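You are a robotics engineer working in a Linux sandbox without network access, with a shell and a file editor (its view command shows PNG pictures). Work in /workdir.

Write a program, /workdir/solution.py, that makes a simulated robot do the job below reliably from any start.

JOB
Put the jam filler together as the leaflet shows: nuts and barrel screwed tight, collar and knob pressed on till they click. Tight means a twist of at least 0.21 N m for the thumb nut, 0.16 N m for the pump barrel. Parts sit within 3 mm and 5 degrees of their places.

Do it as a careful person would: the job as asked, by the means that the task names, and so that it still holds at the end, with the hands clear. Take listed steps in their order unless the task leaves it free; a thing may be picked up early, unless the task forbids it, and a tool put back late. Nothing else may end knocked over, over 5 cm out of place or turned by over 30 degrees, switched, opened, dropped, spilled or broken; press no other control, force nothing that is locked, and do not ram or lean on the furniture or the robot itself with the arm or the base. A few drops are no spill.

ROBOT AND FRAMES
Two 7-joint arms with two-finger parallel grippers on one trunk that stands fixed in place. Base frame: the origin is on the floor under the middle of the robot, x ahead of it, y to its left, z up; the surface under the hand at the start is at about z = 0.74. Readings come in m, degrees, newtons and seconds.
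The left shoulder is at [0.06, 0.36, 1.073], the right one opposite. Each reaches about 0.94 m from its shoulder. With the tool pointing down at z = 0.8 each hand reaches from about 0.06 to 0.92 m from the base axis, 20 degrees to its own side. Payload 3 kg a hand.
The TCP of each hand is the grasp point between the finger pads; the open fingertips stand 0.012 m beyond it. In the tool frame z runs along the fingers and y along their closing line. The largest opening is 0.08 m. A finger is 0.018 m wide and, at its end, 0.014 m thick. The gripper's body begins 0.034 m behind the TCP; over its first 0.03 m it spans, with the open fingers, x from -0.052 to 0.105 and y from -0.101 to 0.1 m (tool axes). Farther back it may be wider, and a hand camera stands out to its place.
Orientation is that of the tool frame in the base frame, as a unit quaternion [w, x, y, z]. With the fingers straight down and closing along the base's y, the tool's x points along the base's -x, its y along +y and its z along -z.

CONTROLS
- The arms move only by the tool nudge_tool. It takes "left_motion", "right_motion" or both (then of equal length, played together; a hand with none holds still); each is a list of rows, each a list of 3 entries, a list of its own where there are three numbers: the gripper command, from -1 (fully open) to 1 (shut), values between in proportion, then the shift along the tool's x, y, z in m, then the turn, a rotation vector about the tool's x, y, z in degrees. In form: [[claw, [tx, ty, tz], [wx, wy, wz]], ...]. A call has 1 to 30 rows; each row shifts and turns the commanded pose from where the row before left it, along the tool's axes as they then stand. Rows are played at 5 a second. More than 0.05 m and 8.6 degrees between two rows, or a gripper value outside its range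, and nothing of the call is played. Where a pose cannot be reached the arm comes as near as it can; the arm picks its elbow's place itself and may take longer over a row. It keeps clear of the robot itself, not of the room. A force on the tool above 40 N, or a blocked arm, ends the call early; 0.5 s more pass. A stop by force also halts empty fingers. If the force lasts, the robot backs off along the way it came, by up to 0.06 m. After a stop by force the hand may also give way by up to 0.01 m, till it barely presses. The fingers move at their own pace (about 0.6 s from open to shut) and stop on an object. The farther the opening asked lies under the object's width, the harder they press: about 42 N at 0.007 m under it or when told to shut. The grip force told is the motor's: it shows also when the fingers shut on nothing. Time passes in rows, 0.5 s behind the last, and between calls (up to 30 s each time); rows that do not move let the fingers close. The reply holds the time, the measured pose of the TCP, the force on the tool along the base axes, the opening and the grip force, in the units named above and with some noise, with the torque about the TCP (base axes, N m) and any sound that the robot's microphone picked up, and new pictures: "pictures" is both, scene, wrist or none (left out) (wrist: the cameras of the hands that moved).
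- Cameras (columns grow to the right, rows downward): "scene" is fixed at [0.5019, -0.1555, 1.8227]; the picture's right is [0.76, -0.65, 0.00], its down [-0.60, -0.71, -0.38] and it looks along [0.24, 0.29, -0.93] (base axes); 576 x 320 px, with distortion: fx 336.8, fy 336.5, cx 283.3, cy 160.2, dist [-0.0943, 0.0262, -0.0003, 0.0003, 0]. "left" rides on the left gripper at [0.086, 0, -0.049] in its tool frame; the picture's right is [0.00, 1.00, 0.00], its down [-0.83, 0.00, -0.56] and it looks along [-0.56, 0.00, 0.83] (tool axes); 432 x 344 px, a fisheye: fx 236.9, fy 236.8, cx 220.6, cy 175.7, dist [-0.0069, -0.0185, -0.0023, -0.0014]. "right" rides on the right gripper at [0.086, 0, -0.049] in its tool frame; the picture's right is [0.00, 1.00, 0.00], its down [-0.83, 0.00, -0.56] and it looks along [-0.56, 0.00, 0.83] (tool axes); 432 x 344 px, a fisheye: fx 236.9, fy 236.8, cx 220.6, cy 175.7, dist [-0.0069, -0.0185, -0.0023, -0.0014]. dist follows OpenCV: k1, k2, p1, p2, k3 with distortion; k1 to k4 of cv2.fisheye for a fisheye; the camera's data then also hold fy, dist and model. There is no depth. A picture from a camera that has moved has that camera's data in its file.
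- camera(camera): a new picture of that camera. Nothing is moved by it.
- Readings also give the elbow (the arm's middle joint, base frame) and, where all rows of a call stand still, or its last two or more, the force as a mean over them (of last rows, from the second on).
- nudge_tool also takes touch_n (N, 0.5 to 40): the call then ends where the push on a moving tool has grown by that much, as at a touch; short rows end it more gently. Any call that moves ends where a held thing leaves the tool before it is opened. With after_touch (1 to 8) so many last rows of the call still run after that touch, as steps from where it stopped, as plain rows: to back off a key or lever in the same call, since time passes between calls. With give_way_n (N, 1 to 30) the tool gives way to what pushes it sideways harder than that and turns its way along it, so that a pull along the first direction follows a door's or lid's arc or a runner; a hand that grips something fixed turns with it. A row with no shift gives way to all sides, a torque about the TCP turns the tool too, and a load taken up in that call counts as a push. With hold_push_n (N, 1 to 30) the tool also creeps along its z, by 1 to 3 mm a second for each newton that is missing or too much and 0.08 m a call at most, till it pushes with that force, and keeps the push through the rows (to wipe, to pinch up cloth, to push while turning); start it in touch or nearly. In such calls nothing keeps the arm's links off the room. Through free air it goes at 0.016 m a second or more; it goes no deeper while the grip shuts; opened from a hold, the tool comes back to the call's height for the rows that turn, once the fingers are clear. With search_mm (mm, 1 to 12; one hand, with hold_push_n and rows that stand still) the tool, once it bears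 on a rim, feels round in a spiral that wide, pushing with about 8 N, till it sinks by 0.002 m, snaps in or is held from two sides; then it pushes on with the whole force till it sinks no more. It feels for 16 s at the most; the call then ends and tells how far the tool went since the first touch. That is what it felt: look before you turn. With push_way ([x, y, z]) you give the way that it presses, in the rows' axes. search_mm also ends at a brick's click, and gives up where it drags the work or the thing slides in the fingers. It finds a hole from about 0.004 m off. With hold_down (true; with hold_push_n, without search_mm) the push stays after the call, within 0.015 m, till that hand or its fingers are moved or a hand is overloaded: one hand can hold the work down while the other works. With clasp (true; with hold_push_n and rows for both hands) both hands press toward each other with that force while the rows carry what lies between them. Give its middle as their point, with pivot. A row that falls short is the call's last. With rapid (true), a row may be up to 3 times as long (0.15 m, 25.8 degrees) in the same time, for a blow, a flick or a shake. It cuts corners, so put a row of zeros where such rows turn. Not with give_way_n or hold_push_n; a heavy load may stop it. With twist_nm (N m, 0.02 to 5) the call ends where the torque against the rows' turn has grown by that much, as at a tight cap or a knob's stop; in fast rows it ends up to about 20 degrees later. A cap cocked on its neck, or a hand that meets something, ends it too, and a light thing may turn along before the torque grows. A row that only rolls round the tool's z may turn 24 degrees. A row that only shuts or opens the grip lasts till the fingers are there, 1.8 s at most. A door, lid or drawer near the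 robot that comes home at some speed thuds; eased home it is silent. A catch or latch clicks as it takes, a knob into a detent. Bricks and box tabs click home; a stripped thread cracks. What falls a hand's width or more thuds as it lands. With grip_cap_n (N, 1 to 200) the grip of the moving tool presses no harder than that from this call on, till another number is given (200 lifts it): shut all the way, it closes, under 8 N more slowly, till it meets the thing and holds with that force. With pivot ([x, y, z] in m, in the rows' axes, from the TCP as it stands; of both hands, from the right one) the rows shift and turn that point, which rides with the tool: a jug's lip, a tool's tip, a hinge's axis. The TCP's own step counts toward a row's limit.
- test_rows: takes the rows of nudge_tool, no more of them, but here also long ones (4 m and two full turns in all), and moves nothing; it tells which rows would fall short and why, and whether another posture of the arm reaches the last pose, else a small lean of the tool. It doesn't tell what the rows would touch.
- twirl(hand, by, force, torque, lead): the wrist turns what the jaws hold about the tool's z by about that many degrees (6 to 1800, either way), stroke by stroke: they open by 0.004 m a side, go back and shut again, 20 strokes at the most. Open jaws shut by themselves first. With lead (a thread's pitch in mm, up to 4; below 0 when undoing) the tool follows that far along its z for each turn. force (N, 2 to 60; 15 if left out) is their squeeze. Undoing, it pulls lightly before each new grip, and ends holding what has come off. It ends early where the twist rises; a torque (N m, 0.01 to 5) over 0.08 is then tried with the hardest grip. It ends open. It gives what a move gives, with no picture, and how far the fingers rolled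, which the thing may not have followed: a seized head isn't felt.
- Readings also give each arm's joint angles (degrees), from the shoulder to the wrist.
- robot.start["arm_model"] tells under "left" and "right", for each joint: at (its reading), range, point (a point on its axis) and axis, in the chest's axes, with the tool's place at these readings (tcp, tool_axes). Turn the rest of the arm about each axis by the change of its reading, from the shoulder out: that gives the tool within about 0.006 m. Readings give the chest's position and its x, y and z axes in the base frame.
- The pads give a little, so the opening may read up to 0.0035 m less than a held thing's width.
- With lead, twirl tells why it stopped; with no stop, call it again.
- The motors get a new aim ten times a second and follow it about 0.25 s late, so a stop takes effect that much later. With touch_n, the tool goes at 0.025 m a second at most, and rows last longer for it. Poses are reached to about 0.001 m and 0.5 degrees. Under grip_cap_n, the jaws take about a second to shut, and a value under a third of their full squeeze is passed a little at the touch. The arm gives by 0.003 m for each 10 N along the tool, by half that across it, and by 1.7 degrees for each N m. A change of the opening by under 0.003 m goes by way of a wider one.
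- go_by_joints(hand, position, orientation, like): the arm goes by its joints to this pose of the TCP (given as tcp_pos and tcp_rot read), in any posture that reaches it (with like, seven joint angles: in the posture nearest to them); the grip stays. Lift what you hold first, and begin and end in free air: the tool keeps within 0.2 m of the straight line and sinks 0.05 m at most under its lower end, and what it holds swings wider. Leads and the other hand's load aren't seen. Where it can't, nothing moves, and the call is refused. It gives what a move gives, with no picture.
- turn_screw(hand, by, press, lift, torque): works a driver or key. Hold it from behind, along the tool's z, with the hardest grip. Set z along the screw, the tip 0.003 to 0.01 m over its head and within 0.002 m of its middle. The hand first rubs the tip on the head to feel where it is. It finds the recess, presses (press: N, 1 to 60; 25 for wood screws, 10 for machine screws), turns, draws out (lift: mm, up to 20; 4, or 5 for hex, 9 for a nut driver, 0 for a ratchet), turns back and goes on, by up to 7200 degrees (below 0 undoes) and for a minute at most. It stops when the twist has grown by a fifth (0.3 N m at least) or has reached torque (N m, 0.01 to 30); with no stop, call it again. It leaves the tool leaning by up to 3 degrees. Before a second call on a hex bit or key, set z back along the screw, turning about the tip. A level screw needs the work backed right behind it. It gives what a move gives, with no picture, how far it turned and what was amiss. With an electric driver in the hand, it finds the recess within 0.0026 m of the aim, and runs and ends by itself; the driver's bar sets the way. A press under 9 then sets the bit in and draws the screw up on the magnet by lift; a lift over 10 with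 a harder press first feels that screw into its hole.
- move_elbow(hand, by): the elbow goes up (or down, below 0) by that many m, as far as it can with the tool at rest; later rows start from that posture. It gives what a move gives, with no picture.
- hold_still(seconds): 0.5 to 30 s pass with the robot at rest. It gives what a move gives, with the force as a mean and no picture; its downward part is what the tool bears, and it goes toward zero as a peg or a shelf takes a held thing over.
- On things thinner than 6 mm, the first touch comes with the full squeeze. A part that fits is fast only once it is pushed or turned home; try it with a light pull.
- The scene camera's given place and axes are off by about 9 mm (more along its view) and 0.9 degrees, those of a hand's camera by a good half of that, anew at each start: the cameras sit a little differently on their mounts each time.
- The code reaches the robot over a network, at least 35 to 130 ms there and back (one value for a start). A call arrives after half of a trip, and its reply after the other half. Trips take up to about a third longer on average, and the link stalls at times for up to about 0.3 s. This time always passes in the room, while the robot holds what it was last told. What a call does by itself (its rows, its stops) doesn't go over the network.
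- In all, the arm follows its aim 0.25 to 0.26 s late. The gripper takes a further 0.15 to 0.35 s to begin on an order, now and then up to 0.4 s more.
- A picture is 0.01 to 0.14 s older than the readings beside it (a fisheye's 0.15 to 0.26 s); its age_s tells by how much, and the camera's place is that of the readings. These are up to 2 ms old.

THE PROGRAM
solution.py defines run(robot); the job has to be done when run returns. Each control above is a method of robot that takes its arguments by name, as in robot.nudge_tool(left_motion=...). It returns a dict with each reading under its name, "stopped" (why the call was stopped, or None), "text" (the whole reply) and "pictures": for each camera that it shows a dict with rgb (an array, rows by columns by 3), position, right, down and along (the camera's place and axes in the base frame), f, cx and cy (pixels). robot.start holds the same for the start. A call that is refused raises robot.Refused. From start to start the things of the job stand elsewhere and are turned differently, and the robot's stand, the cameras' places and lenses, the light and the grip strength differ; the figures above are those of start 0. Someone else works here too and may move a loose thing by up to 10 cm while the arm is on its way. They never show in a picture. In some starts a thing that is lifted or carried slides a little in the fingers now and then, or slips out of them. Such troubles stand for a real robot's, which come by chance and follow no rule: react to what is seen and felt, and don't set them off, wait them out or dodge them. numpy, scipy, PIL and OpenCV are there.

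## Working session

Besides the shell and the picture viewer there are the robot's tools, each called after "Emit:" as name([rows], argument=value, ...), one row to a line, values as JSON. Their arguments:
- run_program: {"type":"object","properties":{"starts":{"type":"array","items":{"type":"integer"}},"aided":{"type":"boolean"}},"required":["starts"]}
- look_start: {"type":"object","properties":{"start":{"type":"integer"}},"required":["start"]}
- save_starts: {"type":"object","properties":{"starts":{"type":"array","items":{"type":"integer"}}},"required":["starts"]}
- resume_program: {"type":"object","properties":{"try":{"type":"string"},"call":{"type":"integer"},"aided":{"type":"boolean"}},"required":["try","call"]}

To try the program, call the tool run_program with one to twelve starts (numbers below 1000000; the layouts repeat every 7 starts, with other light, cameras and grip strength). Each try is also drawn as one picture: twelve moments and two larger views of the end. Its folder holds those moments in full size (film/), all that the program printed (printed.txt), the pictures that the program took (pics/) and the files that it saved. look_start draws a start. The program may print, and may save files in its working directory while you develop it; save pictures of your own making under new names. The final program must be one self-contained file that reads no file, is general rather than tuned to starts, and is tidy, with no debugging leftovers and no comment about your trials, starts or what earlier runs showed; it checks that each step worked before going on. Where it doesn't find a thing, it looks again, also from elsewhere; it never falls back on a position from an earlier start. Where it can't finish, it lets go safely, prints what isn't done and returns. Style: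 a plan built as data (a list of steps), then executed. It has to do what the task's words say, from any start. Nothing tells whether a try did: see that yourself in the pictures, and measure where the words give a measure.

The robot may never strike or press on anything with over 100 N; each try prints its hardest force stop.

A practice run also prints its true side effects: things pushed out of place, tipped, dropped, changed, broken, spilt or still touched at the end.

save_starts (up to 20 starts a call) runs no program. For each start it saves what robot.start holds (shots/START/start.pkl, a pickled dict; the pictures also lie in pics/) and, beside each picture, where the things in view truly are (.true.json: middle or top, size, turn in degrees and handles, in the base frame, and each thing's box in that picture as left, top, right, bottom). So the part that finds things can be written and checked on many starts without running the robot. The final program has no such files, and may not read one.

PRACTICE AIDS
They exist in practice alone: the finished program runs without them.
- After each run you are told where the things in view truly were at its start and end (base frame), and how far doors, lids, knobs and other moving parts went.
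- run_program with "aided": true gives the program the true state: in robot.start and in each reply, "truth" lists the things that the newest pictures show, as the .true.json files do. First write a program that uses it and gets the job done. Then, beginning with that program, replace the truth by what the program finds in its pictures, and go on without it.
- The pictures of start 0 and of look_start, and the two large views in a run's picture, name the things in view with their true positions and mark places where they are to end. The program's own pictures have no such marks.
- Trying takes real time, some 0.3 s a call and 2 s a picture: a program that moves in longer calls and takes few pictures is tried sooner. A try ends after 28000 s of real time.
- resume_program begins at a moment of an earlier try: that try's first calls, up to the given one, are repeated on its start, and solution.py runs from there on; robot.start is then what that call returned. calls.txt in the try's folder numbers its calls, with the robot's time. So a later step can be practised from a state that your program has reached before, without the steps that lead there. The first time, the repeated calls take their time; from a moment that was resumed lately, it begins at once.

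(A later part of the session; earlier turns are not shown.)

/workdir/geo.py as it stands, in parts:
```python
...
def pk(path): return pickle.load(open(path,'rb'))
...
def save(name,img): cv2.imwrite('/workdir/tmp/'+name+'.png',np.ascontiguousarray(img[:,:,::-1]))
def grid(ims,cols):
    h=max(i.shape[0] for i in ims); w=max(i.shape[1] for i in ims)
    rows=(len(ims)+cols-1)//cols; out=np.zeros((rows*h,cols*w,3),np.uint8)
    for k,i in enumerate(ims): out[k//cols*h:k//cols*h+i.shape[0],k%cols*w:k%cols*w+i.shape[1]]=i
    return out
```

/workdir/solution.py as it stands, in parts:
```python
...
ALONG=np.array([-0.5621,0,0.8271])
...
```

View /workdir/tmp/a.png

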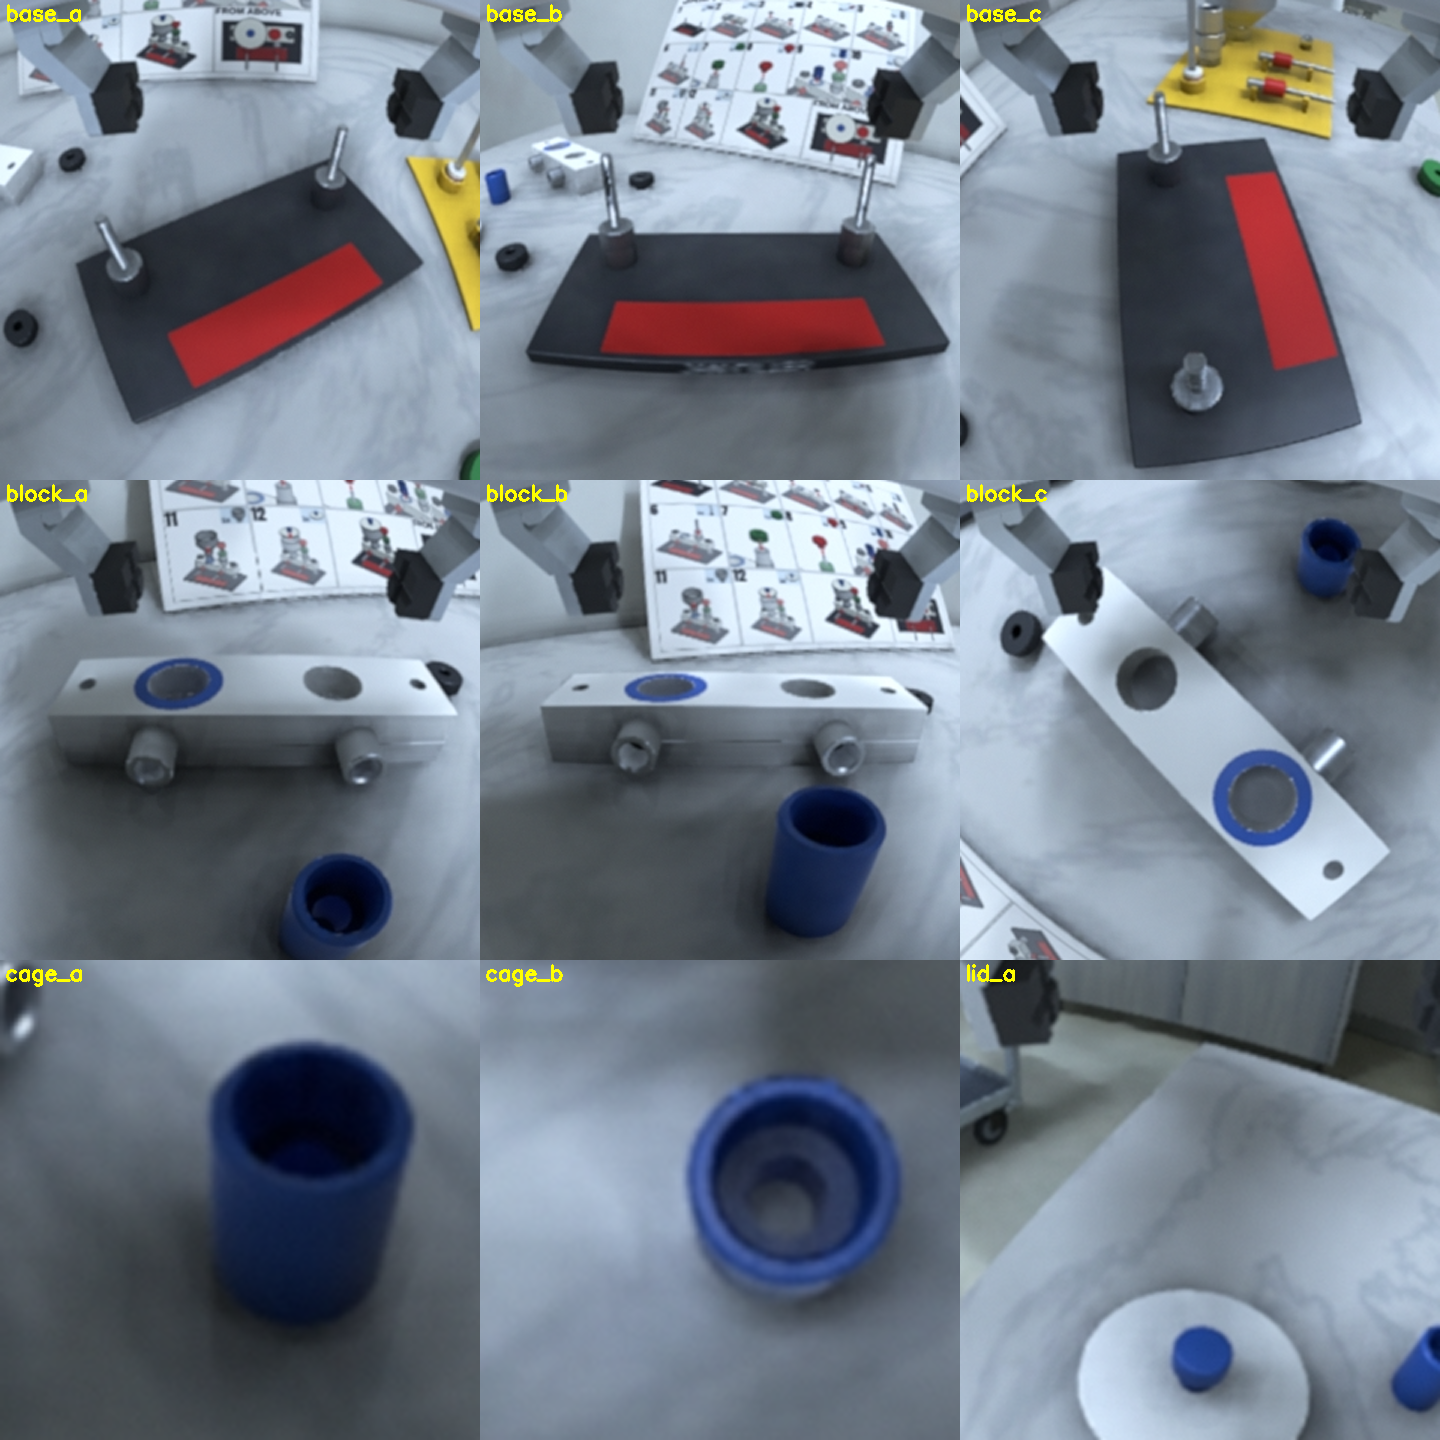

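View /workdir/tmp/b.png

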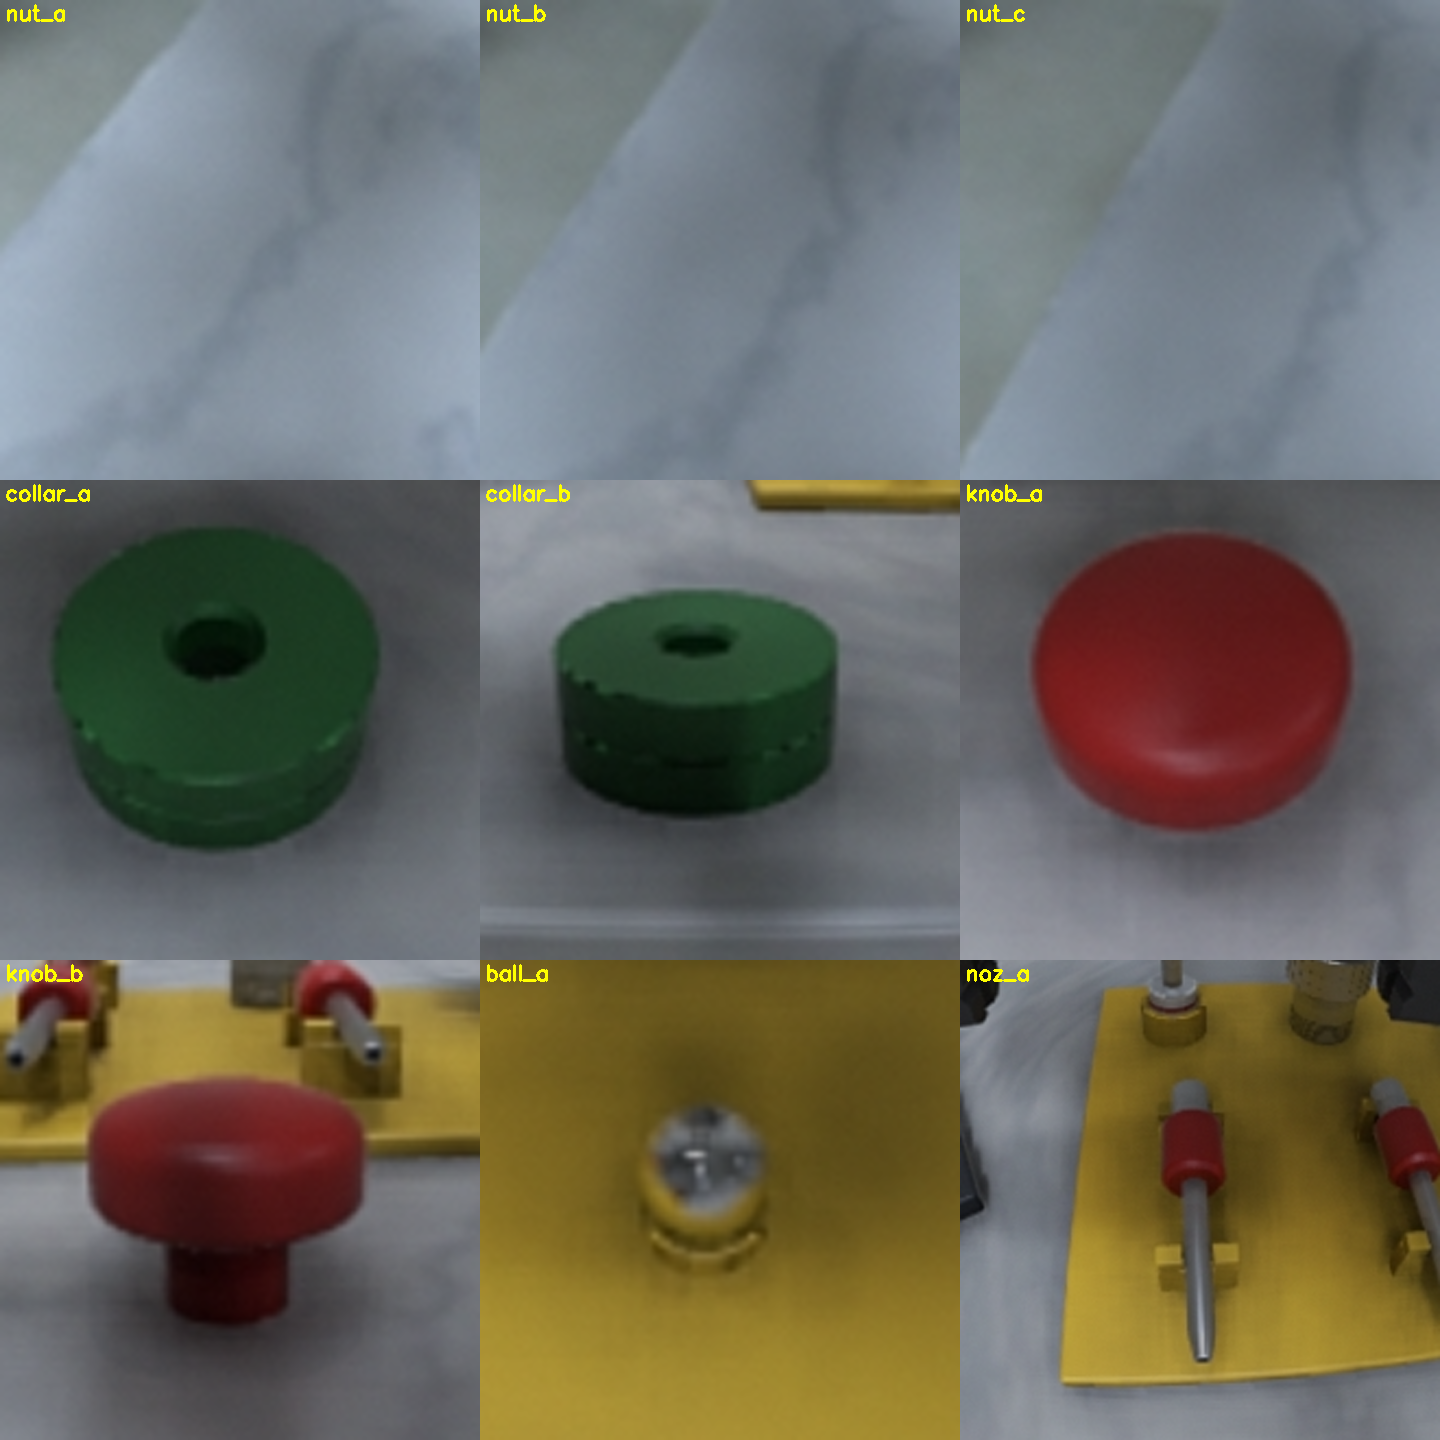

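View /workdir/tmp/c.png

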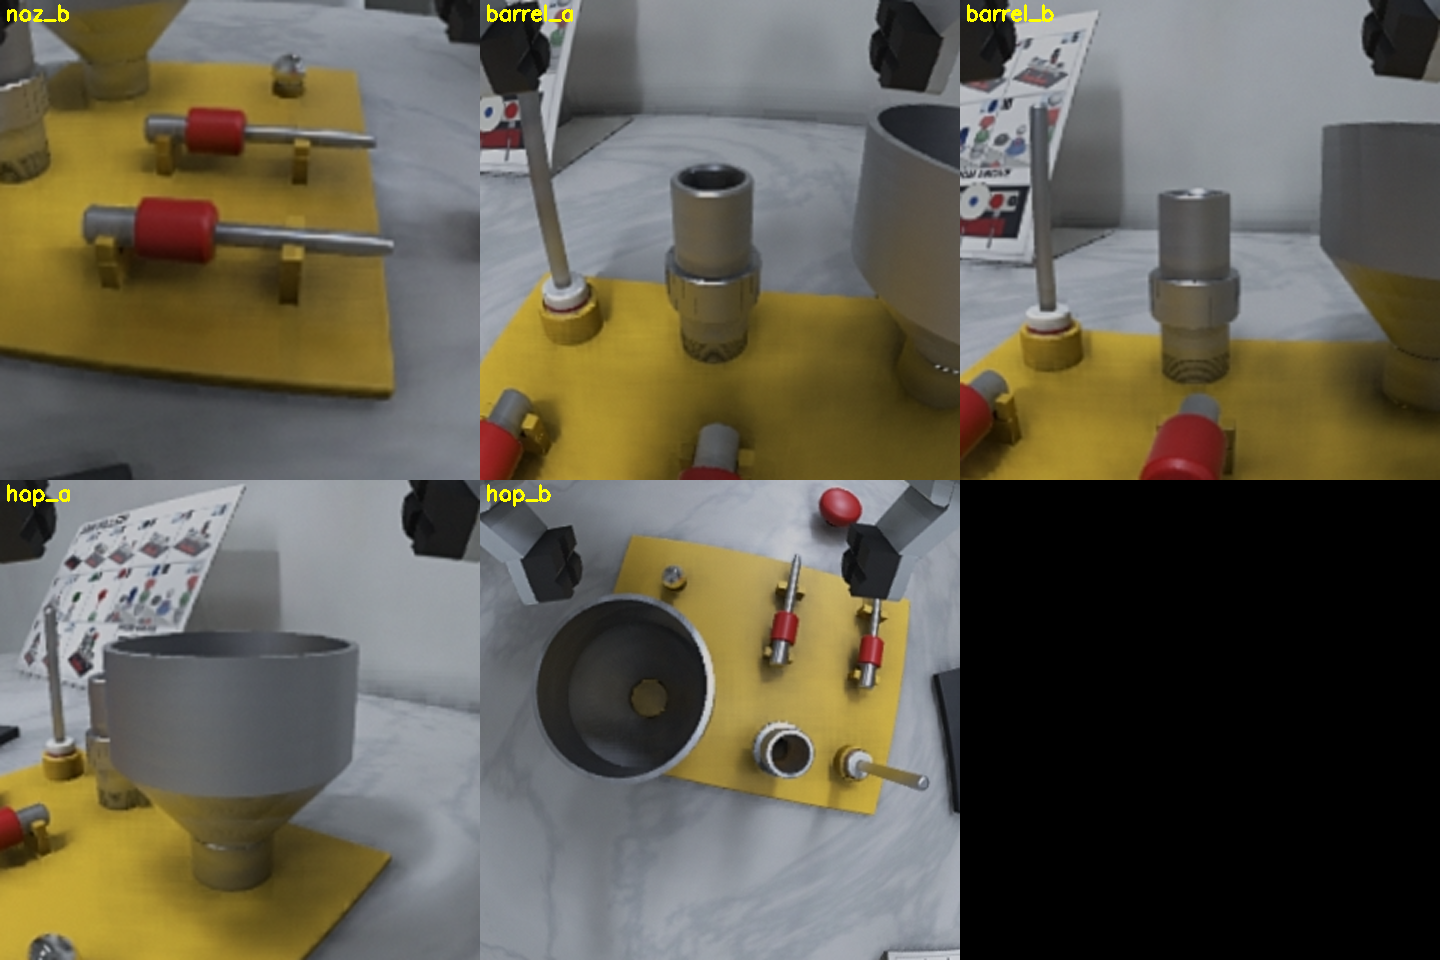

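```bash
cd /workdir; grep move runs/004_start1/printed.txt | sed -n 24,30p | cut -c1-200; cat > lib1.py <<'EOF'
import numpy as np, cv2, json, pickle, time
from scipy.spatial.transform import Rotation as Rot
np.set_printoptions(suppress=True,precision=4,linewidth=200)
DOWN=np.diag([-1.,1.,-1.])
def Rz(a): return Rot.from_euler('z',a,degrees=True).as_matrix()
def Ry(a): return Rot.from_euler('y',a,degrees=True).as_matrix()
def Rx(a): return Rot.from_euler('x',a,degrees=True).as_matrix()
def quatR(q): return Rot.from_quat([q[1],q[2],q[3],q[0]]).as_matrix()
CAM=np.array([0.086,0,-0.049]); ALONG=np.array([-0.5621,0,0.8271])
SH={'left':np.array([0.06,0.36,1.073]),'right':np.array([0.06,-0.36,1.073])}
def stretch(h,p,R):
    z=R[:,2]; v=np.array(p)-0.207*z-SH[h]; a=v@z
    return float(np.hypot(np.linalg.norm(v-a*z)-0.088,a))
def ori(yaw,tilt=0,head=None):
    head=yaw if head is None else head
    return Rz(head)@Ry(-tilt)@Rz(-head)@Rz(yaw)@DOWN
def split(R,near):
    z=R[:,2]; ax=np.cross([0,0,-1.],z); s=np.linalg.norm(ax)
    lean=ax/max(s,1e-9)*np.degrees(np.arctan2(s,-z[2]))
    M=Rot.from_rotvec(lean,degrees=True).as_matrix().T@R@DOWN
    yaw=np.degrees(np.arctan2(M[1,0],M[0,0]))
    return near+(yaw-near+180)%360-180,lean
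def join(yaw,lean): return Rot.from_rotvec(lean,degrees=True).as_matrix()@Rz(yaw)@DOWN
def truth(reply):
    T={}
    for t in reply['truth']:
        n=t['name']
        if n in T: n+='2'
        T[n]=t
    return T
def uv(yaw):
    a=np.radians(yaw); return np.array([np.cos(a),np.sin(a),0]),np.array([-np.sin(a),np.cos(a),0])
class Arm:
    def __init__(s,robot,h):
        s.r=robot; s.h=h; s.last=robot.start; s.claw=-1. if s.last[h+'_grip_width']>0.078 else 1.
        s.p,s.R=s.pose(); s.yaw=split(s.R,-45)[0]
    def pose(s): return np.array(s.last[s.h+'_tcp_pos'],float),quatR(s.last[s.h+'_tcp_rot'])
    def sync(s): s.p,s.R=s.pose(); s.yaw=split(s.R,s.yaw)[0]
    def rep(s,tag=''):
        q,S=s.pose(); h=s.h; L=s.last
        extra=[l for l in L['text'].split('\n') if not l.startswith(('time','left_','right_','chest','left j','right j'))]
        print(f"{L['time']:6.1f} {tag} {h[0]} p",q,'e',((q-s.p)*1e3).round(1),Rot.from_matrix(S@s.R.T).as_rotvec(degrees=True).round(2),'F',L[h+'_force'],'M',L[h+'_moment'],'w',L[h+'_grip_width'],L[h+'_grasp_force'],L['stopped'] or '',*extra)
    def play(s,rows,tag='',**k):
        for i in range(0,len(rows),30):
            s.last=s.r.nudge_tool(**{s.h+'_motion':rows[i:i+30]},**k)
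            if s.last['stopped']: break
        s.rep(tag)
        if s.last['stopped'] or 'hold_push_n' in k or 'give_way_n' in k: s.sync()
        return s.last
    def move(s,p=None,yaw=None,tilt=None,head=None,step=0.04,ang=7.,tag='',still=0,**k):
        p=s.p if p is None else np.array(p,float)
        y0,l0=split(s.R,s.yaw)
        y1=y0 if yaw is None else yaw
        l1=l0 if tilt is None else split(ori(y1,tilt,head),y1)[1]
        n=max(1,int(np.ceil(max(np.linalg.norm(p-s.p)/step,(abs(y1-y0)+np.linalg.norm(l1-l0))/ang))))
        rows=[]; R=s.R
        for i in range(1,n+1):
            t=i/n; S=join(y0+(y1-y0)*t,l0+(l1-l0)*t)
            rows.append([s.claw,(R.T@(p-s.p)/n).tolist(),Rot.from_matrix(R.T@S).as_rotvec(degrees=True).tolist()]); R=S
        rows+=[[s.claw,[0,0,0],[0,0,0]]]*still
        if stretch(s.h,p,R)>0.718: print('FAR',stretch(s.h,p,R))
        s.p,s.R,s.yaw=p,R,y1
        return s.play(rows,tag or 'move',**k)
    def by(s,d,**k): return s.move(s.p+np.array(d),**k)
    def grip(s,width,**k):
        s.claw=float(np.clip(1-width/0.04,-1,1))
        return s.play([[s.claw,[0,0,0],[0,0,0]]],'grip',**k)
    def still(s,t=0.5):
        s.last=s.r.hold_still(seconds=t); s.rep('still'); return s.last
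    def snap(s,name,cam=None):
        cam=cam or s.h
        r=s.r.camera(camera=cam); p=r['pictures'][cam]
        pickle.dump({'pic':p,'truth':r.get('truth'),'last':{k:v for k,v in s.last.items() if k not in('pictures','truth')}},open(name+'.pkl','wb'))
        return r
    def view(s,name,c,dist,yaw,tilt,head=None):
        R=ori(yaw,tilt,head); cam=np.array(c)-dist*(R@ALONG)
        s.move(cam-R@CAM,yaw,tilt,head,still=2); return s.snap(name)
EOF
cat > t3.py <<'EOF'
def run(robot):
    L=Arm(robot,'left'); R=Arm(robot,'right'); T=truth(robot.start)
    L.by([0.1,0,0]); L.still(); L.still(); L.still(2)
    L.by([0,0,-0.1]); L.still(); L.still(2)
    for i in range(4): L.by([0.0005,0,0]); 
    L.still()
    L.move([0.6,0.15,1.0],0,0); L.still()
    R.view('g1',[0.58,0.15,1.06],0.36,90,50)
    L.move(None,-90); L.still(); R.snap('g2')
    L.grip(0); R.snap('g3'); L.snap('shut');  L.grip(0.08)
    L.move(None,-180); R.snap('g4')
    R.move([0.55,-0.2,1.0],0,0)
    L.move([0.65,0.3,0.95],0,0)
    c=np.array(T['thumb nut']['centre'])
    L.view('nut_a',c,0.125,0,0); L.view('nut_b',c,0.16,0,25); L.view('nut_c',c,0.125,0,-25)
    L.by([0,0,0.1]); L.view('lid_a',T['hopper lid']['centre'],0.2,0,35)
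    L.by([0,0,0.1])
    B=T['filler base']; u,v=uv(B['yaw']); s=np.array(B['centre'])-0.08*u+0.025*v; s[2]=0.88
    L.move(s,0,0,still=2); L.snap('stud'); L.by([0,0,-0.075],step=0.02); L.grip(0); L.still(1); L.snap('stud2')
    L.by([-0.02,0,0],step=0.004); L.by([-0.02,0,0],step=0.004); L.by([-0.03,0,0],step=0.006); L.still(1); L.snap('stud3')
    L.by([0,0,0.004],step=0.002); L.still(1); L.by([0,0,0.01],step=0.002); L.still(1); L.by([0,0,-0.014],step=0.004)
    L.grip(0.08); L.by([0,0,0.12])
    # board
    R.move([0.74,-0.16,0.85],0,0); R.grip(0); R.still(1)
    R.by([0,0,-0.08]); R.by([0,0,-0.03],touch_n=3,step=0.002); R.still(1)
    R.by([0,0,0]); R.by([0,0,-0.002]); R.still(1)
    R.by([-0.01,0,0],step=0.002); R.by([-0.01,0,0],step=0.002); R.still(1);  R.by([0,0,0.1])
    R.snap('scene','scene')
EOF
cat lib1.py t3.py > solution.py
```

```text
move left [0.7394 0.49   0.8105] err mm [-0.2  0.1  0.7] deg 0.29 F [-0.6, -0.2, 0.5] J [-36.1, 44.6, 22.0, 107.6, -42.1, 8.4, -162.4]
move left [0.7192 0.4901 0.93  ] err mm [1.3 2.4 2. ] deg 0.11 F [0.6, 0.1, -0.2] J [-50.2, 30.1, 38.0, 115.8, -33.1, 17.9, -170.0]
move left [0.652  0.4218 0.93  ] err mm [14.5 15.3 -2. ] deg 23.63 F [0.2, -0.4, 0.5] J [-69.0, 80.9, 93.1, 109.4, -94.0, 99.2, -208.8]
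move left [0.672  0.4218 0.8257] err mm [-6.9 13.3 91.6] deg 22.44 F [-0.9, 0.2, -0.1] J [-68.7, 80.5, 91.7, 110.0, -94.9, 98.7, -208.7]
move left [0.6451 0.4351 0.93  ] err mm [-0.6 -0.7 -0.3] deg 0.16 F [0.2, -0.6, -0.6] J [-71.9, 79.3, 93.3, 114.3, -93.1, 99.1, -207.6]
move left [0.6957 0.338  0.93  ] err mm [-51.6  94.7  -0.7] deg 110.74 F [-0.1, -0.5, 0.1] J [-72.0, 75.6, 91.5, 114.4, -90.5, 95.8, -208.3]
move left [0.7157 0.338  0.8014] err mm [-70.6  94.9 128.2] deg 110.75 F [-1.1, 0.4, 0.0] J [-71.9, 75.6, 91.5, 114.3, -90.6, 95.7, -208.3]
```

Emit:
run_program(starts=[1], aided=true)

```text
start 1: the program ran to its end; ended at 103 s after 69 calls; force stops 1, the hardest at 40 N; side effects: none; picture: runs/005_start1/film.png
truly, at the start (base frame, m): filler base middle [0.757, 0.166, 0.784], turned -62.0 degrees; pump block middle [0.87, 0.479, 0.756], turned -108.0 degrees; jam nozzle middle [0.747, -0.043, 0.762], turned -87.0 degrees; jam nozzle middle [0.75, -0.113, 0.762], turned -87.0 degrees; valve cage middle [0.775, 0.49, 0.758], turned -79.0 degrees; valve ball middle [0.747, -0.203, 0.759], turned -87.0 degrees; jam hopper middle [0.842, -0.194, 0.796], turned -87.0 degrees; hopper lid middle [0.672, 0.452, 0.757], turned -77.0 degrees; piston middle [0.85, -0.033, 0.802], turned -87.0 degrees; thumb nut middle [0.7, 0.338, 0.747], turned -94.0 degrees; thumb nut middle [0.877, 0.343, 0.747], turned -88.0 degrees; pump barrel middle [0.853, -0.098, 0.783], turned -87.0 degrees; barrel collar middle [0.586, 0.006, 0.748], turned -89.0 degrees; pump knob middle [0.64, -0.087, 0.755], turned -95.0 degrees
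truly, at the end (base frame, m): filler base middle [0.715, 0.174, 0.784], turned -45.0 degrees; pump block middle [0.87, 0.479, 0.756], turned -108.0 degrees; jam nozzle middle [0.737, -0.043, 0.762], turned -89.0 degrees; jam nozzle middle [0.739, -0.113, 0.762], turned -89.0 degrees; valve cage middle [0.775, 0.49, 0.758], turned -79.0 degrees; valve ball middle [0.733, -0.203, 0.759], turned -89.0 degrees; jam hopper middle [0.828, -0.196, 0.796], turned -89.0 degrees; hopper lid middle [0.672, 0.452, 0.757], turned -77.0 degrees; piston middle [0.84, -0.036, 0.802], turned -89.0 degrees; thumb nut middle [0.7, 0.338, 0.747], turned -94.0 degrees; thumb nut middle [0.877, 0.343, 0.747], turned -88.0 degrees; pump barrel middle [0.841, -0.101, 0.783], turned -89.0 degrees; barrel collar middle [0.586, 0.006, 0.748], turned -89.0 degrees; pump knob middle [0.64, -0.087, 0.755], turned -95.0 degrees; draining board middle [0.787, -0.127, 0.752], turned -89.0 degrees
 r p [ 0.7402 -0.1593  0.8527] e [0.2 0.7 2.7] [ 0.11 -0.11 -0.11] F [-0.8, 0.4, 0.5] M [0.01, 0.01, 0.01] w 0.08 0.1  stops so far: 1, the hardest at 40 N
  86.7 grip r p [ 0.7403 -0.1593  0.8526] e [0.3 0.7 2.6] [ 0.11 -0.11 -0.11] F [-0.4, 0.1, 0.8] M [0.01, 0.01, 0.03] w 0.0001 17.2  stops so far: 1, the hardest at 40 N
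  88.2 still r p [ 0.7403 -0.1593  0.8526] e [0.3 0.7 2.6] [ 0.11 -0.11 -0.11] F [-0.5, -0.1, 0.0] M [0.0, 0.01, 0.0] w 0.0001 17.2  stops so far: 1, the hardest at 40 N
  89.4 move r p [ 0.7408 -0.1577  0.7715] e [0.8 2.3 1.5] [ 0.11 -0.11 -0.11] F [0.1, -0.4, -0.4] M [0.01, 0.0, 0.02] w 0.0001 17.2  stops so far: 1, the hardest at 40 N
  91.8 move r p [ 0.7412 -0.16    0.7581] e [ 1.2  0.  18.1] [ 0.11 -0.11 -0.11] F [0.0, -0.2, 0.4] M [0.0, 0.03, 0.02] w 0.0001 17.6 stopped in row 9 (right hand): the force on the tool changed by as much as was asked; the commanded pose now lies on the row's line, as far along as the tool got stops so far: 1, the hardest at 40 N stopped in row 9 (right hand): the force on the tool changed by as much as was asked; the commanded pose now lies on the row's line, as far along as the tool got
  93.4 still r p [ 0.7412 -0.16    0.7581] e [0. 0. 0.] [0. 0. 0.] F [-0.1, -0.2, -0.2] M [0.03, 0.0, 0.03] w 0.0001 17.3  stops so far: 1, the hardest at 40 N
  94.1 move r p [ 0.7412 -0.16    0.7581] e [0. 0. 0.] [-0.  0.  0.] F [-0.1, 0.7, 0.8] M [-0.01, -0.04, 0.04] w 0.0001 16.9  stops so far: 1, the hardest at 40 N
  94.9 move r p [ 0.7412 -0.16    0.7581] e [0. 0. 2.] [-0.  0.  0.] F [-1.8, -0.3, 6.7] M [-0.05, 0.1, 0.0] w 0.0001 17.1  stops so far: 1, the hardest at 40 N
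  96.5 still r p [ 0.7412 -0.16    0.7581] e [0. 0. 2.] [-0.  0.  0.] F [-2.5, 0.0, 6.1] M [-0.06, 0.06, -0.05] w 0.0001 17.3  stops so far: 1, the hardest at 40 N
  98.3 move r p [ 0.7321 -0.1605  0.7583] e [ 0.9 -0.5  2.2] [-0.   -0.23  0.11] F [2.5, -0.7, 3.7] M [-0.03, -0.03, 0.0] w 0.0001 17.7  stops so far: 1, the hardest at 40 N
 100.0 move r p [ 0.7214 -0.1599  0.7582] e [0.2 0.1 2.1] [-0.   -0.23  0.11] F [3.0, 0.7, 3.3] M [0.01, -0.01, -0.01] w 0.0001 17.3  stops so far: 1, the hardest at 40 N
 101.6 still r p [ 0.7214 -0.1599  0.7582] e [0.2 0.1 2.1] [-0.   -0.11  0.11] F [2.8, 0.0, 3.9] M [-0.03, -0.02, 0.0] w 0.0001 17.3  stops so far: 1, the hardest at 40 N
 102.9 move r p [ 0.7177 -0.161   0.8573] e [-3.5 -1.   1.2] [-0.   -0.11 -0.  ] F [0.0, 0.2, -0.5] M [-0.03, -0.01, 0.03] w 0.0001 17.5  stops so far: 1, the hardest at 40 N
```

```bash
cd /workdir; head -46 runs/005_start1/printed.txt | sed 's/stops so far.*//' | cut -c1-260; python3 -c "
from geo import *
def crop(n,half):
    p=pk('runs/005_start1/'+n+'.pkl')['pic']
    im=p['rgb'][::-1,::-1]; cx,cy=211,168
    im=im[max(0,cy-half):cy+half,max(0,cx-half):cx+half]
    im=cv2.resize(im,(400,400),interpolation=cv2.INTER_CUBIC); cv2.putText(im,n,(5,20),0,0.7,(255,255,0),2); return im
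save('a',grid([crop(n,h) for n,h in [('g1',110),('g2',110),('g3',110),('g4',110),('nut_a',45),('nut_b',45),('nut_c',45),('lid_a',90),('shut',168),('stud',168),('stud2',168),('stud3',168)]],4))
"
```

```text
   1.2 move l p [0.6831 0.3288 1.0573] e [2.3 1.  0.1] [0.   0.23 0.  ] F [0.1, -0.2, 0.0] M [-0.01, -0.02, 0.03] w 0.0801 0.2 
   2.3 still l p [0.6833 0.3289 1.0572] e [2.5 1.1 0. ] [0. 0. 0.] F [-0.3, -1.0, 0.3] M [0.01, -0.02, -0.01] w 0.0801 0.1 
   3.3 still l p [0.6833 0.3289 1.0571] e [ 2.5  1.1 -0.1] [0. 0. 0.] F [-1.2, 0.0, 0.5] M [0.01, 0.01, 0.02] w 0.0801 0.0 
   5.9 still l p [0.6833 0.3289 1.0571] e [ 2.5  1.1 -0.1] [0. 0. 0.] F [-0.1, -0.4, -0.3] M [0.01, 0.01, 0.03] w 0.0801 0.0 
   7.1 move l p [0.6833 0.3255 0.9586] e [ 2.5 -2.3  1.4] [0. 0. 0.] F [0.6, 0.7, 0.2] M [-0.01, 0.0, -0.02] w 0.0801 0.0 
   8.2 still l p [0.6832 0.3254 0.9578] e [ 2.4 -2.4  0.6] [0. 0. 0.] F [0.8, -0.3, 0.1] M [0.02, 0.0, 0.01] w 0.0801 0.1 
  10.7 still l p [0.6832 0.3254 0.9579] e [ 2.4 -2.4  0.7] [0. 0. 0.] F [-0.1, -0.2, -0.6] M [0.0, -0.01, 0.02] w 0.0801 0.0 
  11.6 move l p [0.6832 0.3254 0.9579] e [ 1.9 -2.4  0.7] [0. 0. 0.] F [-0.5, -0.9, 0.0] M [-0.03, -0.01, 0.01] w 0.0801 0.0 
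  12.4 move l p [0.683  0.3266 0.9579] e [ 1.2 -1.2  0.7] [0. 0. 0.] F [-0.1, 0.1, 0.1] M [-0.01, 0.03, -0.02] w 0.0801 0.0 
  13.2 move l p [0.683  0.3265 0.958 ] e [ 0.7 -1.3  0.8] [0. 0. 0.] F [-0.9, 0.3, 0.4] M [0.0, -0.01, 0.0] w 0.0801 0.1 
  13.9 move l p [0.6828 0.3274 0.9578] e [ 0.  -0.4  0.6] [0. 0. 0.] F [-0.7, 0.6, -0.3] M [-0.01, 0.02, -0.02] w 0.0801 0.0 
  15.0 still l p [0.6829 0.3273 0.958 ] e [ 0.1 -0.5  0.8] [0. 0. 0.] F [0.4, -0.5, 0.3] M [-0.03, 0.02, 0.01] w 0.0801 0.1 
  17.5 move l p [0.5987 0.1508 0.9994] e [-1.3  0.8 -0.6] [0. 0. 0.] F [-0.1, 0.0, 0.1] M [0.04, 0.0, 0.01] w 0.0801 0.1 
  18.6 still l p [0.5987 0.1508 0.9993] e [-1.3  0.8 -0.7] [0. 0. 0.] F [-0.2, 0.3, -0.2] M [0.0, 0.02, 0.0] w 0.0801 0.0 
  23.6 move r p [ 0.5802 -0.1158  1.1311] e [ 0.2 -0.4  0.3] [-0.13 -0.14  0.29] F [0.2, -0.2, 0.7] M [0.02, -0.04, -0.02] w 0.08 0.1 
  26.9 move l p [0.6007 0.1511 0.9995] e [ 0.7  1.1 -0.5] [0.24 0.08 0.16] F [-0.6, -0.2, 0.1] M [0.0, -0.01, 0.0] w 0.0801 0.0 
  27.9 still l p [0.6009 0.1509 0.9996] e [ 0.9  0.9 -0.4] [0.24 0.08 0.16] F [0.1, 0.2, -0.4] M [0.02, 0.01, -0.02] w 0.0801 0.0 
  30.1 grip l p [0.6004 0.1496 0.9995] e [ 0.4 -0.4 -0.5] [0.24 0.08 0.16] F [-0.4, 0.1, 0.6] M [-0.04, -0.01, 0.01] w 0.0 17.9 
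  31.7 grip l p [0.6004 0.1496 0.9995] e [ 0.4 -0.4 -0.5] [0.24 0.08 0.16] F [0.1, 0.0, 0.1] M [-0.03, -0.02, 0.0] w 0.0796 0.1 
  34.9 move l p [0.6    0.1508 1.0009] e [0.  0.8 0.9] [-0.34 -0.   -0.  ] F [-0.3, -0.1, 0.8] M [0.01, -0.02, 0.01] w 0.0796 0.1 
  39.5 move r p [ 0.5497 -0.2002  0.9996] e [-0.3 -0.2 -0.4] [ 0.   -0.11 -0.23] F [0.2, -0.2, -0.6] M [0.01, -0.02, -0.01] w 0.08 0.0 
  45.3 move l p [0.6492 0.3006 0.9514] e [-0.8  0.6  1.4] [-0.11 -0.11  0.  ] F [-0.1, 0.3, -0.2] M [0.06, -0.02, -0.03] w 0.0796 0.1 
  47.3 move l p [0.7147 0.3392 0.8039] e [-1.   1.2  2.5] [-0.11 -0.11 -0.23] F [-0.5, -0.4, 0.6] M [0.0, 0.02, 0.01] w 0.0796 0.1 
  49.1 move l p [0.6611 0.3396 0.8238] e [-0.1  1.6  2.9] [0.22 0.04 0.05] F [-0.6, -0.6, 0.9] M [0.01, -0.01, -0.01] w 0.0796 0.0 
  51.3 move l p [0.7183 0.3399 0.7985] e [-18.9   1.9   8.9] [ -0.32 -12.71  -0.4 ] F [-0.6, 0.0, -0.1] M [0.0, -0.02, 0.01] w 0.0796 0.1 stopped in row 8 (left hand): the force on the tool passed its limit at 40 N (the readings are from after the stop); the c
  52.5 move l p [0.7165 0.339  0.8972] e [-1.8 -0.9 -1.3] [ 0.24 -0.23  0.09] F [-0.2, 0.6, -0.6] M [-0.01, 0.05, 0.02] w 0.0796 0.0  
  54.9 move l p [0.5855 0.4516 0.8364] e [ 1.9 -0.4 -0.8] [ 0.07 -0.02  0.14] F [0.6, 0.3, 0.1] M [0.02, -0.03, 0.0] w 0.0796 0.1  
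  56.3 move l p [0.5836 0.4528 0.9361] e [ 0.   0.8 -1.1] [ 0.26 -0.17  0.32] F [-0.3, 0.2, 0.2] M [0.02, -0.01, -0.03] w 0.0796 0.1  
  58.8 move l p [0.7375 0.2459 0.8782] e [-4.  -2.5 -1.8] [ 0.11 -0.34  0.11] F [0.2, -0.1, 0.0] M [0.01, 0.01, 0.01] w 0.0796 0.1  
  60.2 move l p [0.7417 0.2465 0.8067] e [ 0.2 -1.9  1.7] [ 0.11 -0.34  0.11] F [-0.2, 0.6, 1.6] M [0.01, 0.02, 0.02] w 0.0796 0.1  
  61.8 grip l p [0.7417 0.2498 0.8064] e [0.2 1.4 1.4] [ 0.11 -0.34  0.23] F [-0.4, 3.7, -0.4] M [-0.07, 0.01, -0.03] w 0.0075 22.1  
  63.4 still l p [0.7417 0.2498 0.8064] e [0.2 1.4 1.4] [ 0.   -0.34  0.23] F [0.9, 5.2, 0.4] M [-0.07, -0.02, 0.01] w 0.0075 21.9  
  65.2 move l p [0.7255 0.2482 0.8064] e [ 4.  -0.2  1.4] [ 0.   -0.57  0.11] F [9.2, -0.3, 0.3] M [-0.08, 0.02, -0.04] w 0.0075 22.2  
  67.0 move l p [0.705  0.2479 0.8062] e [ 3.5 -0.5  1.2] [ 0.   -0.46  0.11] F [9.7, -3.5, 0.2] M [0.01, 0.12, 0.03] w 0.0075 21.8  
  68.8 move l p [0.6741 0.2477 0.8059] e [ 2.6 -0.7  0.9] [ 0.   -0.57  0.  ] F [8.2, -4.6, 0.1] M [-0.04, -0.04, -0.03] w 0.0071 22.5  
  70.5 still l p [0.6741 0.2477 0.8059] e [ 2.6 -0.7  0.9] [ 0.   -0.57  0.  ] F [8.2, -2.5, -0.5] M [0.01, 0.02, 0.0] w 0.0071 22.0  
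  71.7 move l p [0.6722 0.2478 0.8062] e [ 0.7 -0.6 -2.8] [ 0.   -0.34  0.11] F [4.6, -2.5, -5.9] M [-0.08, -0.07, 0.01] w 0.0071 21.9  
  73.3 still l p [0.6722 0.2478 0.8062] e [ 0.7 -0.6 -2.8] [ 0.   -0.34  0.11] F [5.5, -3.5, -6.2] M [0.0, -0.05, 0.01] w 0.0071 21.2  
  75.1 move l p [0.6699 0.2482 0.81  ] e [-1.6 -0.2 -9. ] [0.46 0.34 0.11] F [1.8, -3.2, -16.5] M [0.31, 0.11, -0.02] w 0.0071 21.9  
  76.7 still l p [0.6699 0.2483 0.81  ] e [-1.6 -0.1 -9. ] [0.46 0.34 0.11] F [2.4, -3.5, -16.5] M [0.22, 0.05, 0.01] w 0.0071 21.7  
  78.0 move l p [0.6709 0.2496 0.8071] e [-0.6  1.2  2.1] [ 0.   -0.23  0.34] F [-10.7, 6.8, 5.5] M [-0.08, 0.1, 0.05] w 0.0071 22.3  
  80.5 grip l p [0.6705 0.2494 0.8068] e [-1.   1.   1.8] [ 0.   -0.34  0.34] F [0.4, 0.4, -0.6] M [0.01, 0.0, -0.05] w 0.08 0.1  
  81.6 move l p [0.6725 0.2484 0.9226] e [ 1.   0.  -2.4] [ 0.   -0.46  0.34] F [-0.1, -0.2, -0.5] M [-0.01, 0.04, -0.02] w 0.08 0.1  
  84.3 move r p [ 0.7402 -0.1593  0.8527] e [0.2 0.7 2.7] [ 0.11 -0.11 -0.11] F [-0.8, 0.4, 0.5] M [0.01, 0.01, 0.01] w 0.08 0.1  
  86.7 grip r p [ 0.7403 -0.1593  0.8526] e [0.3 0.7 2.6] [ 0.11 -0.11 -0.11] F [-0.4, 0.1, 0.8] M [0.01, 0.01, 0.03] w 0.0001 17.2  
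  88.2 still r p [ 0.7403 -0.1593  0.8526] e [0.3 0.7 2.6] [ 0.11 -0.11 -0.11] F [-0.5, -0.1, 0.0] M [0.0, 0.01, 0.0] w 0.0001 17.2  
```

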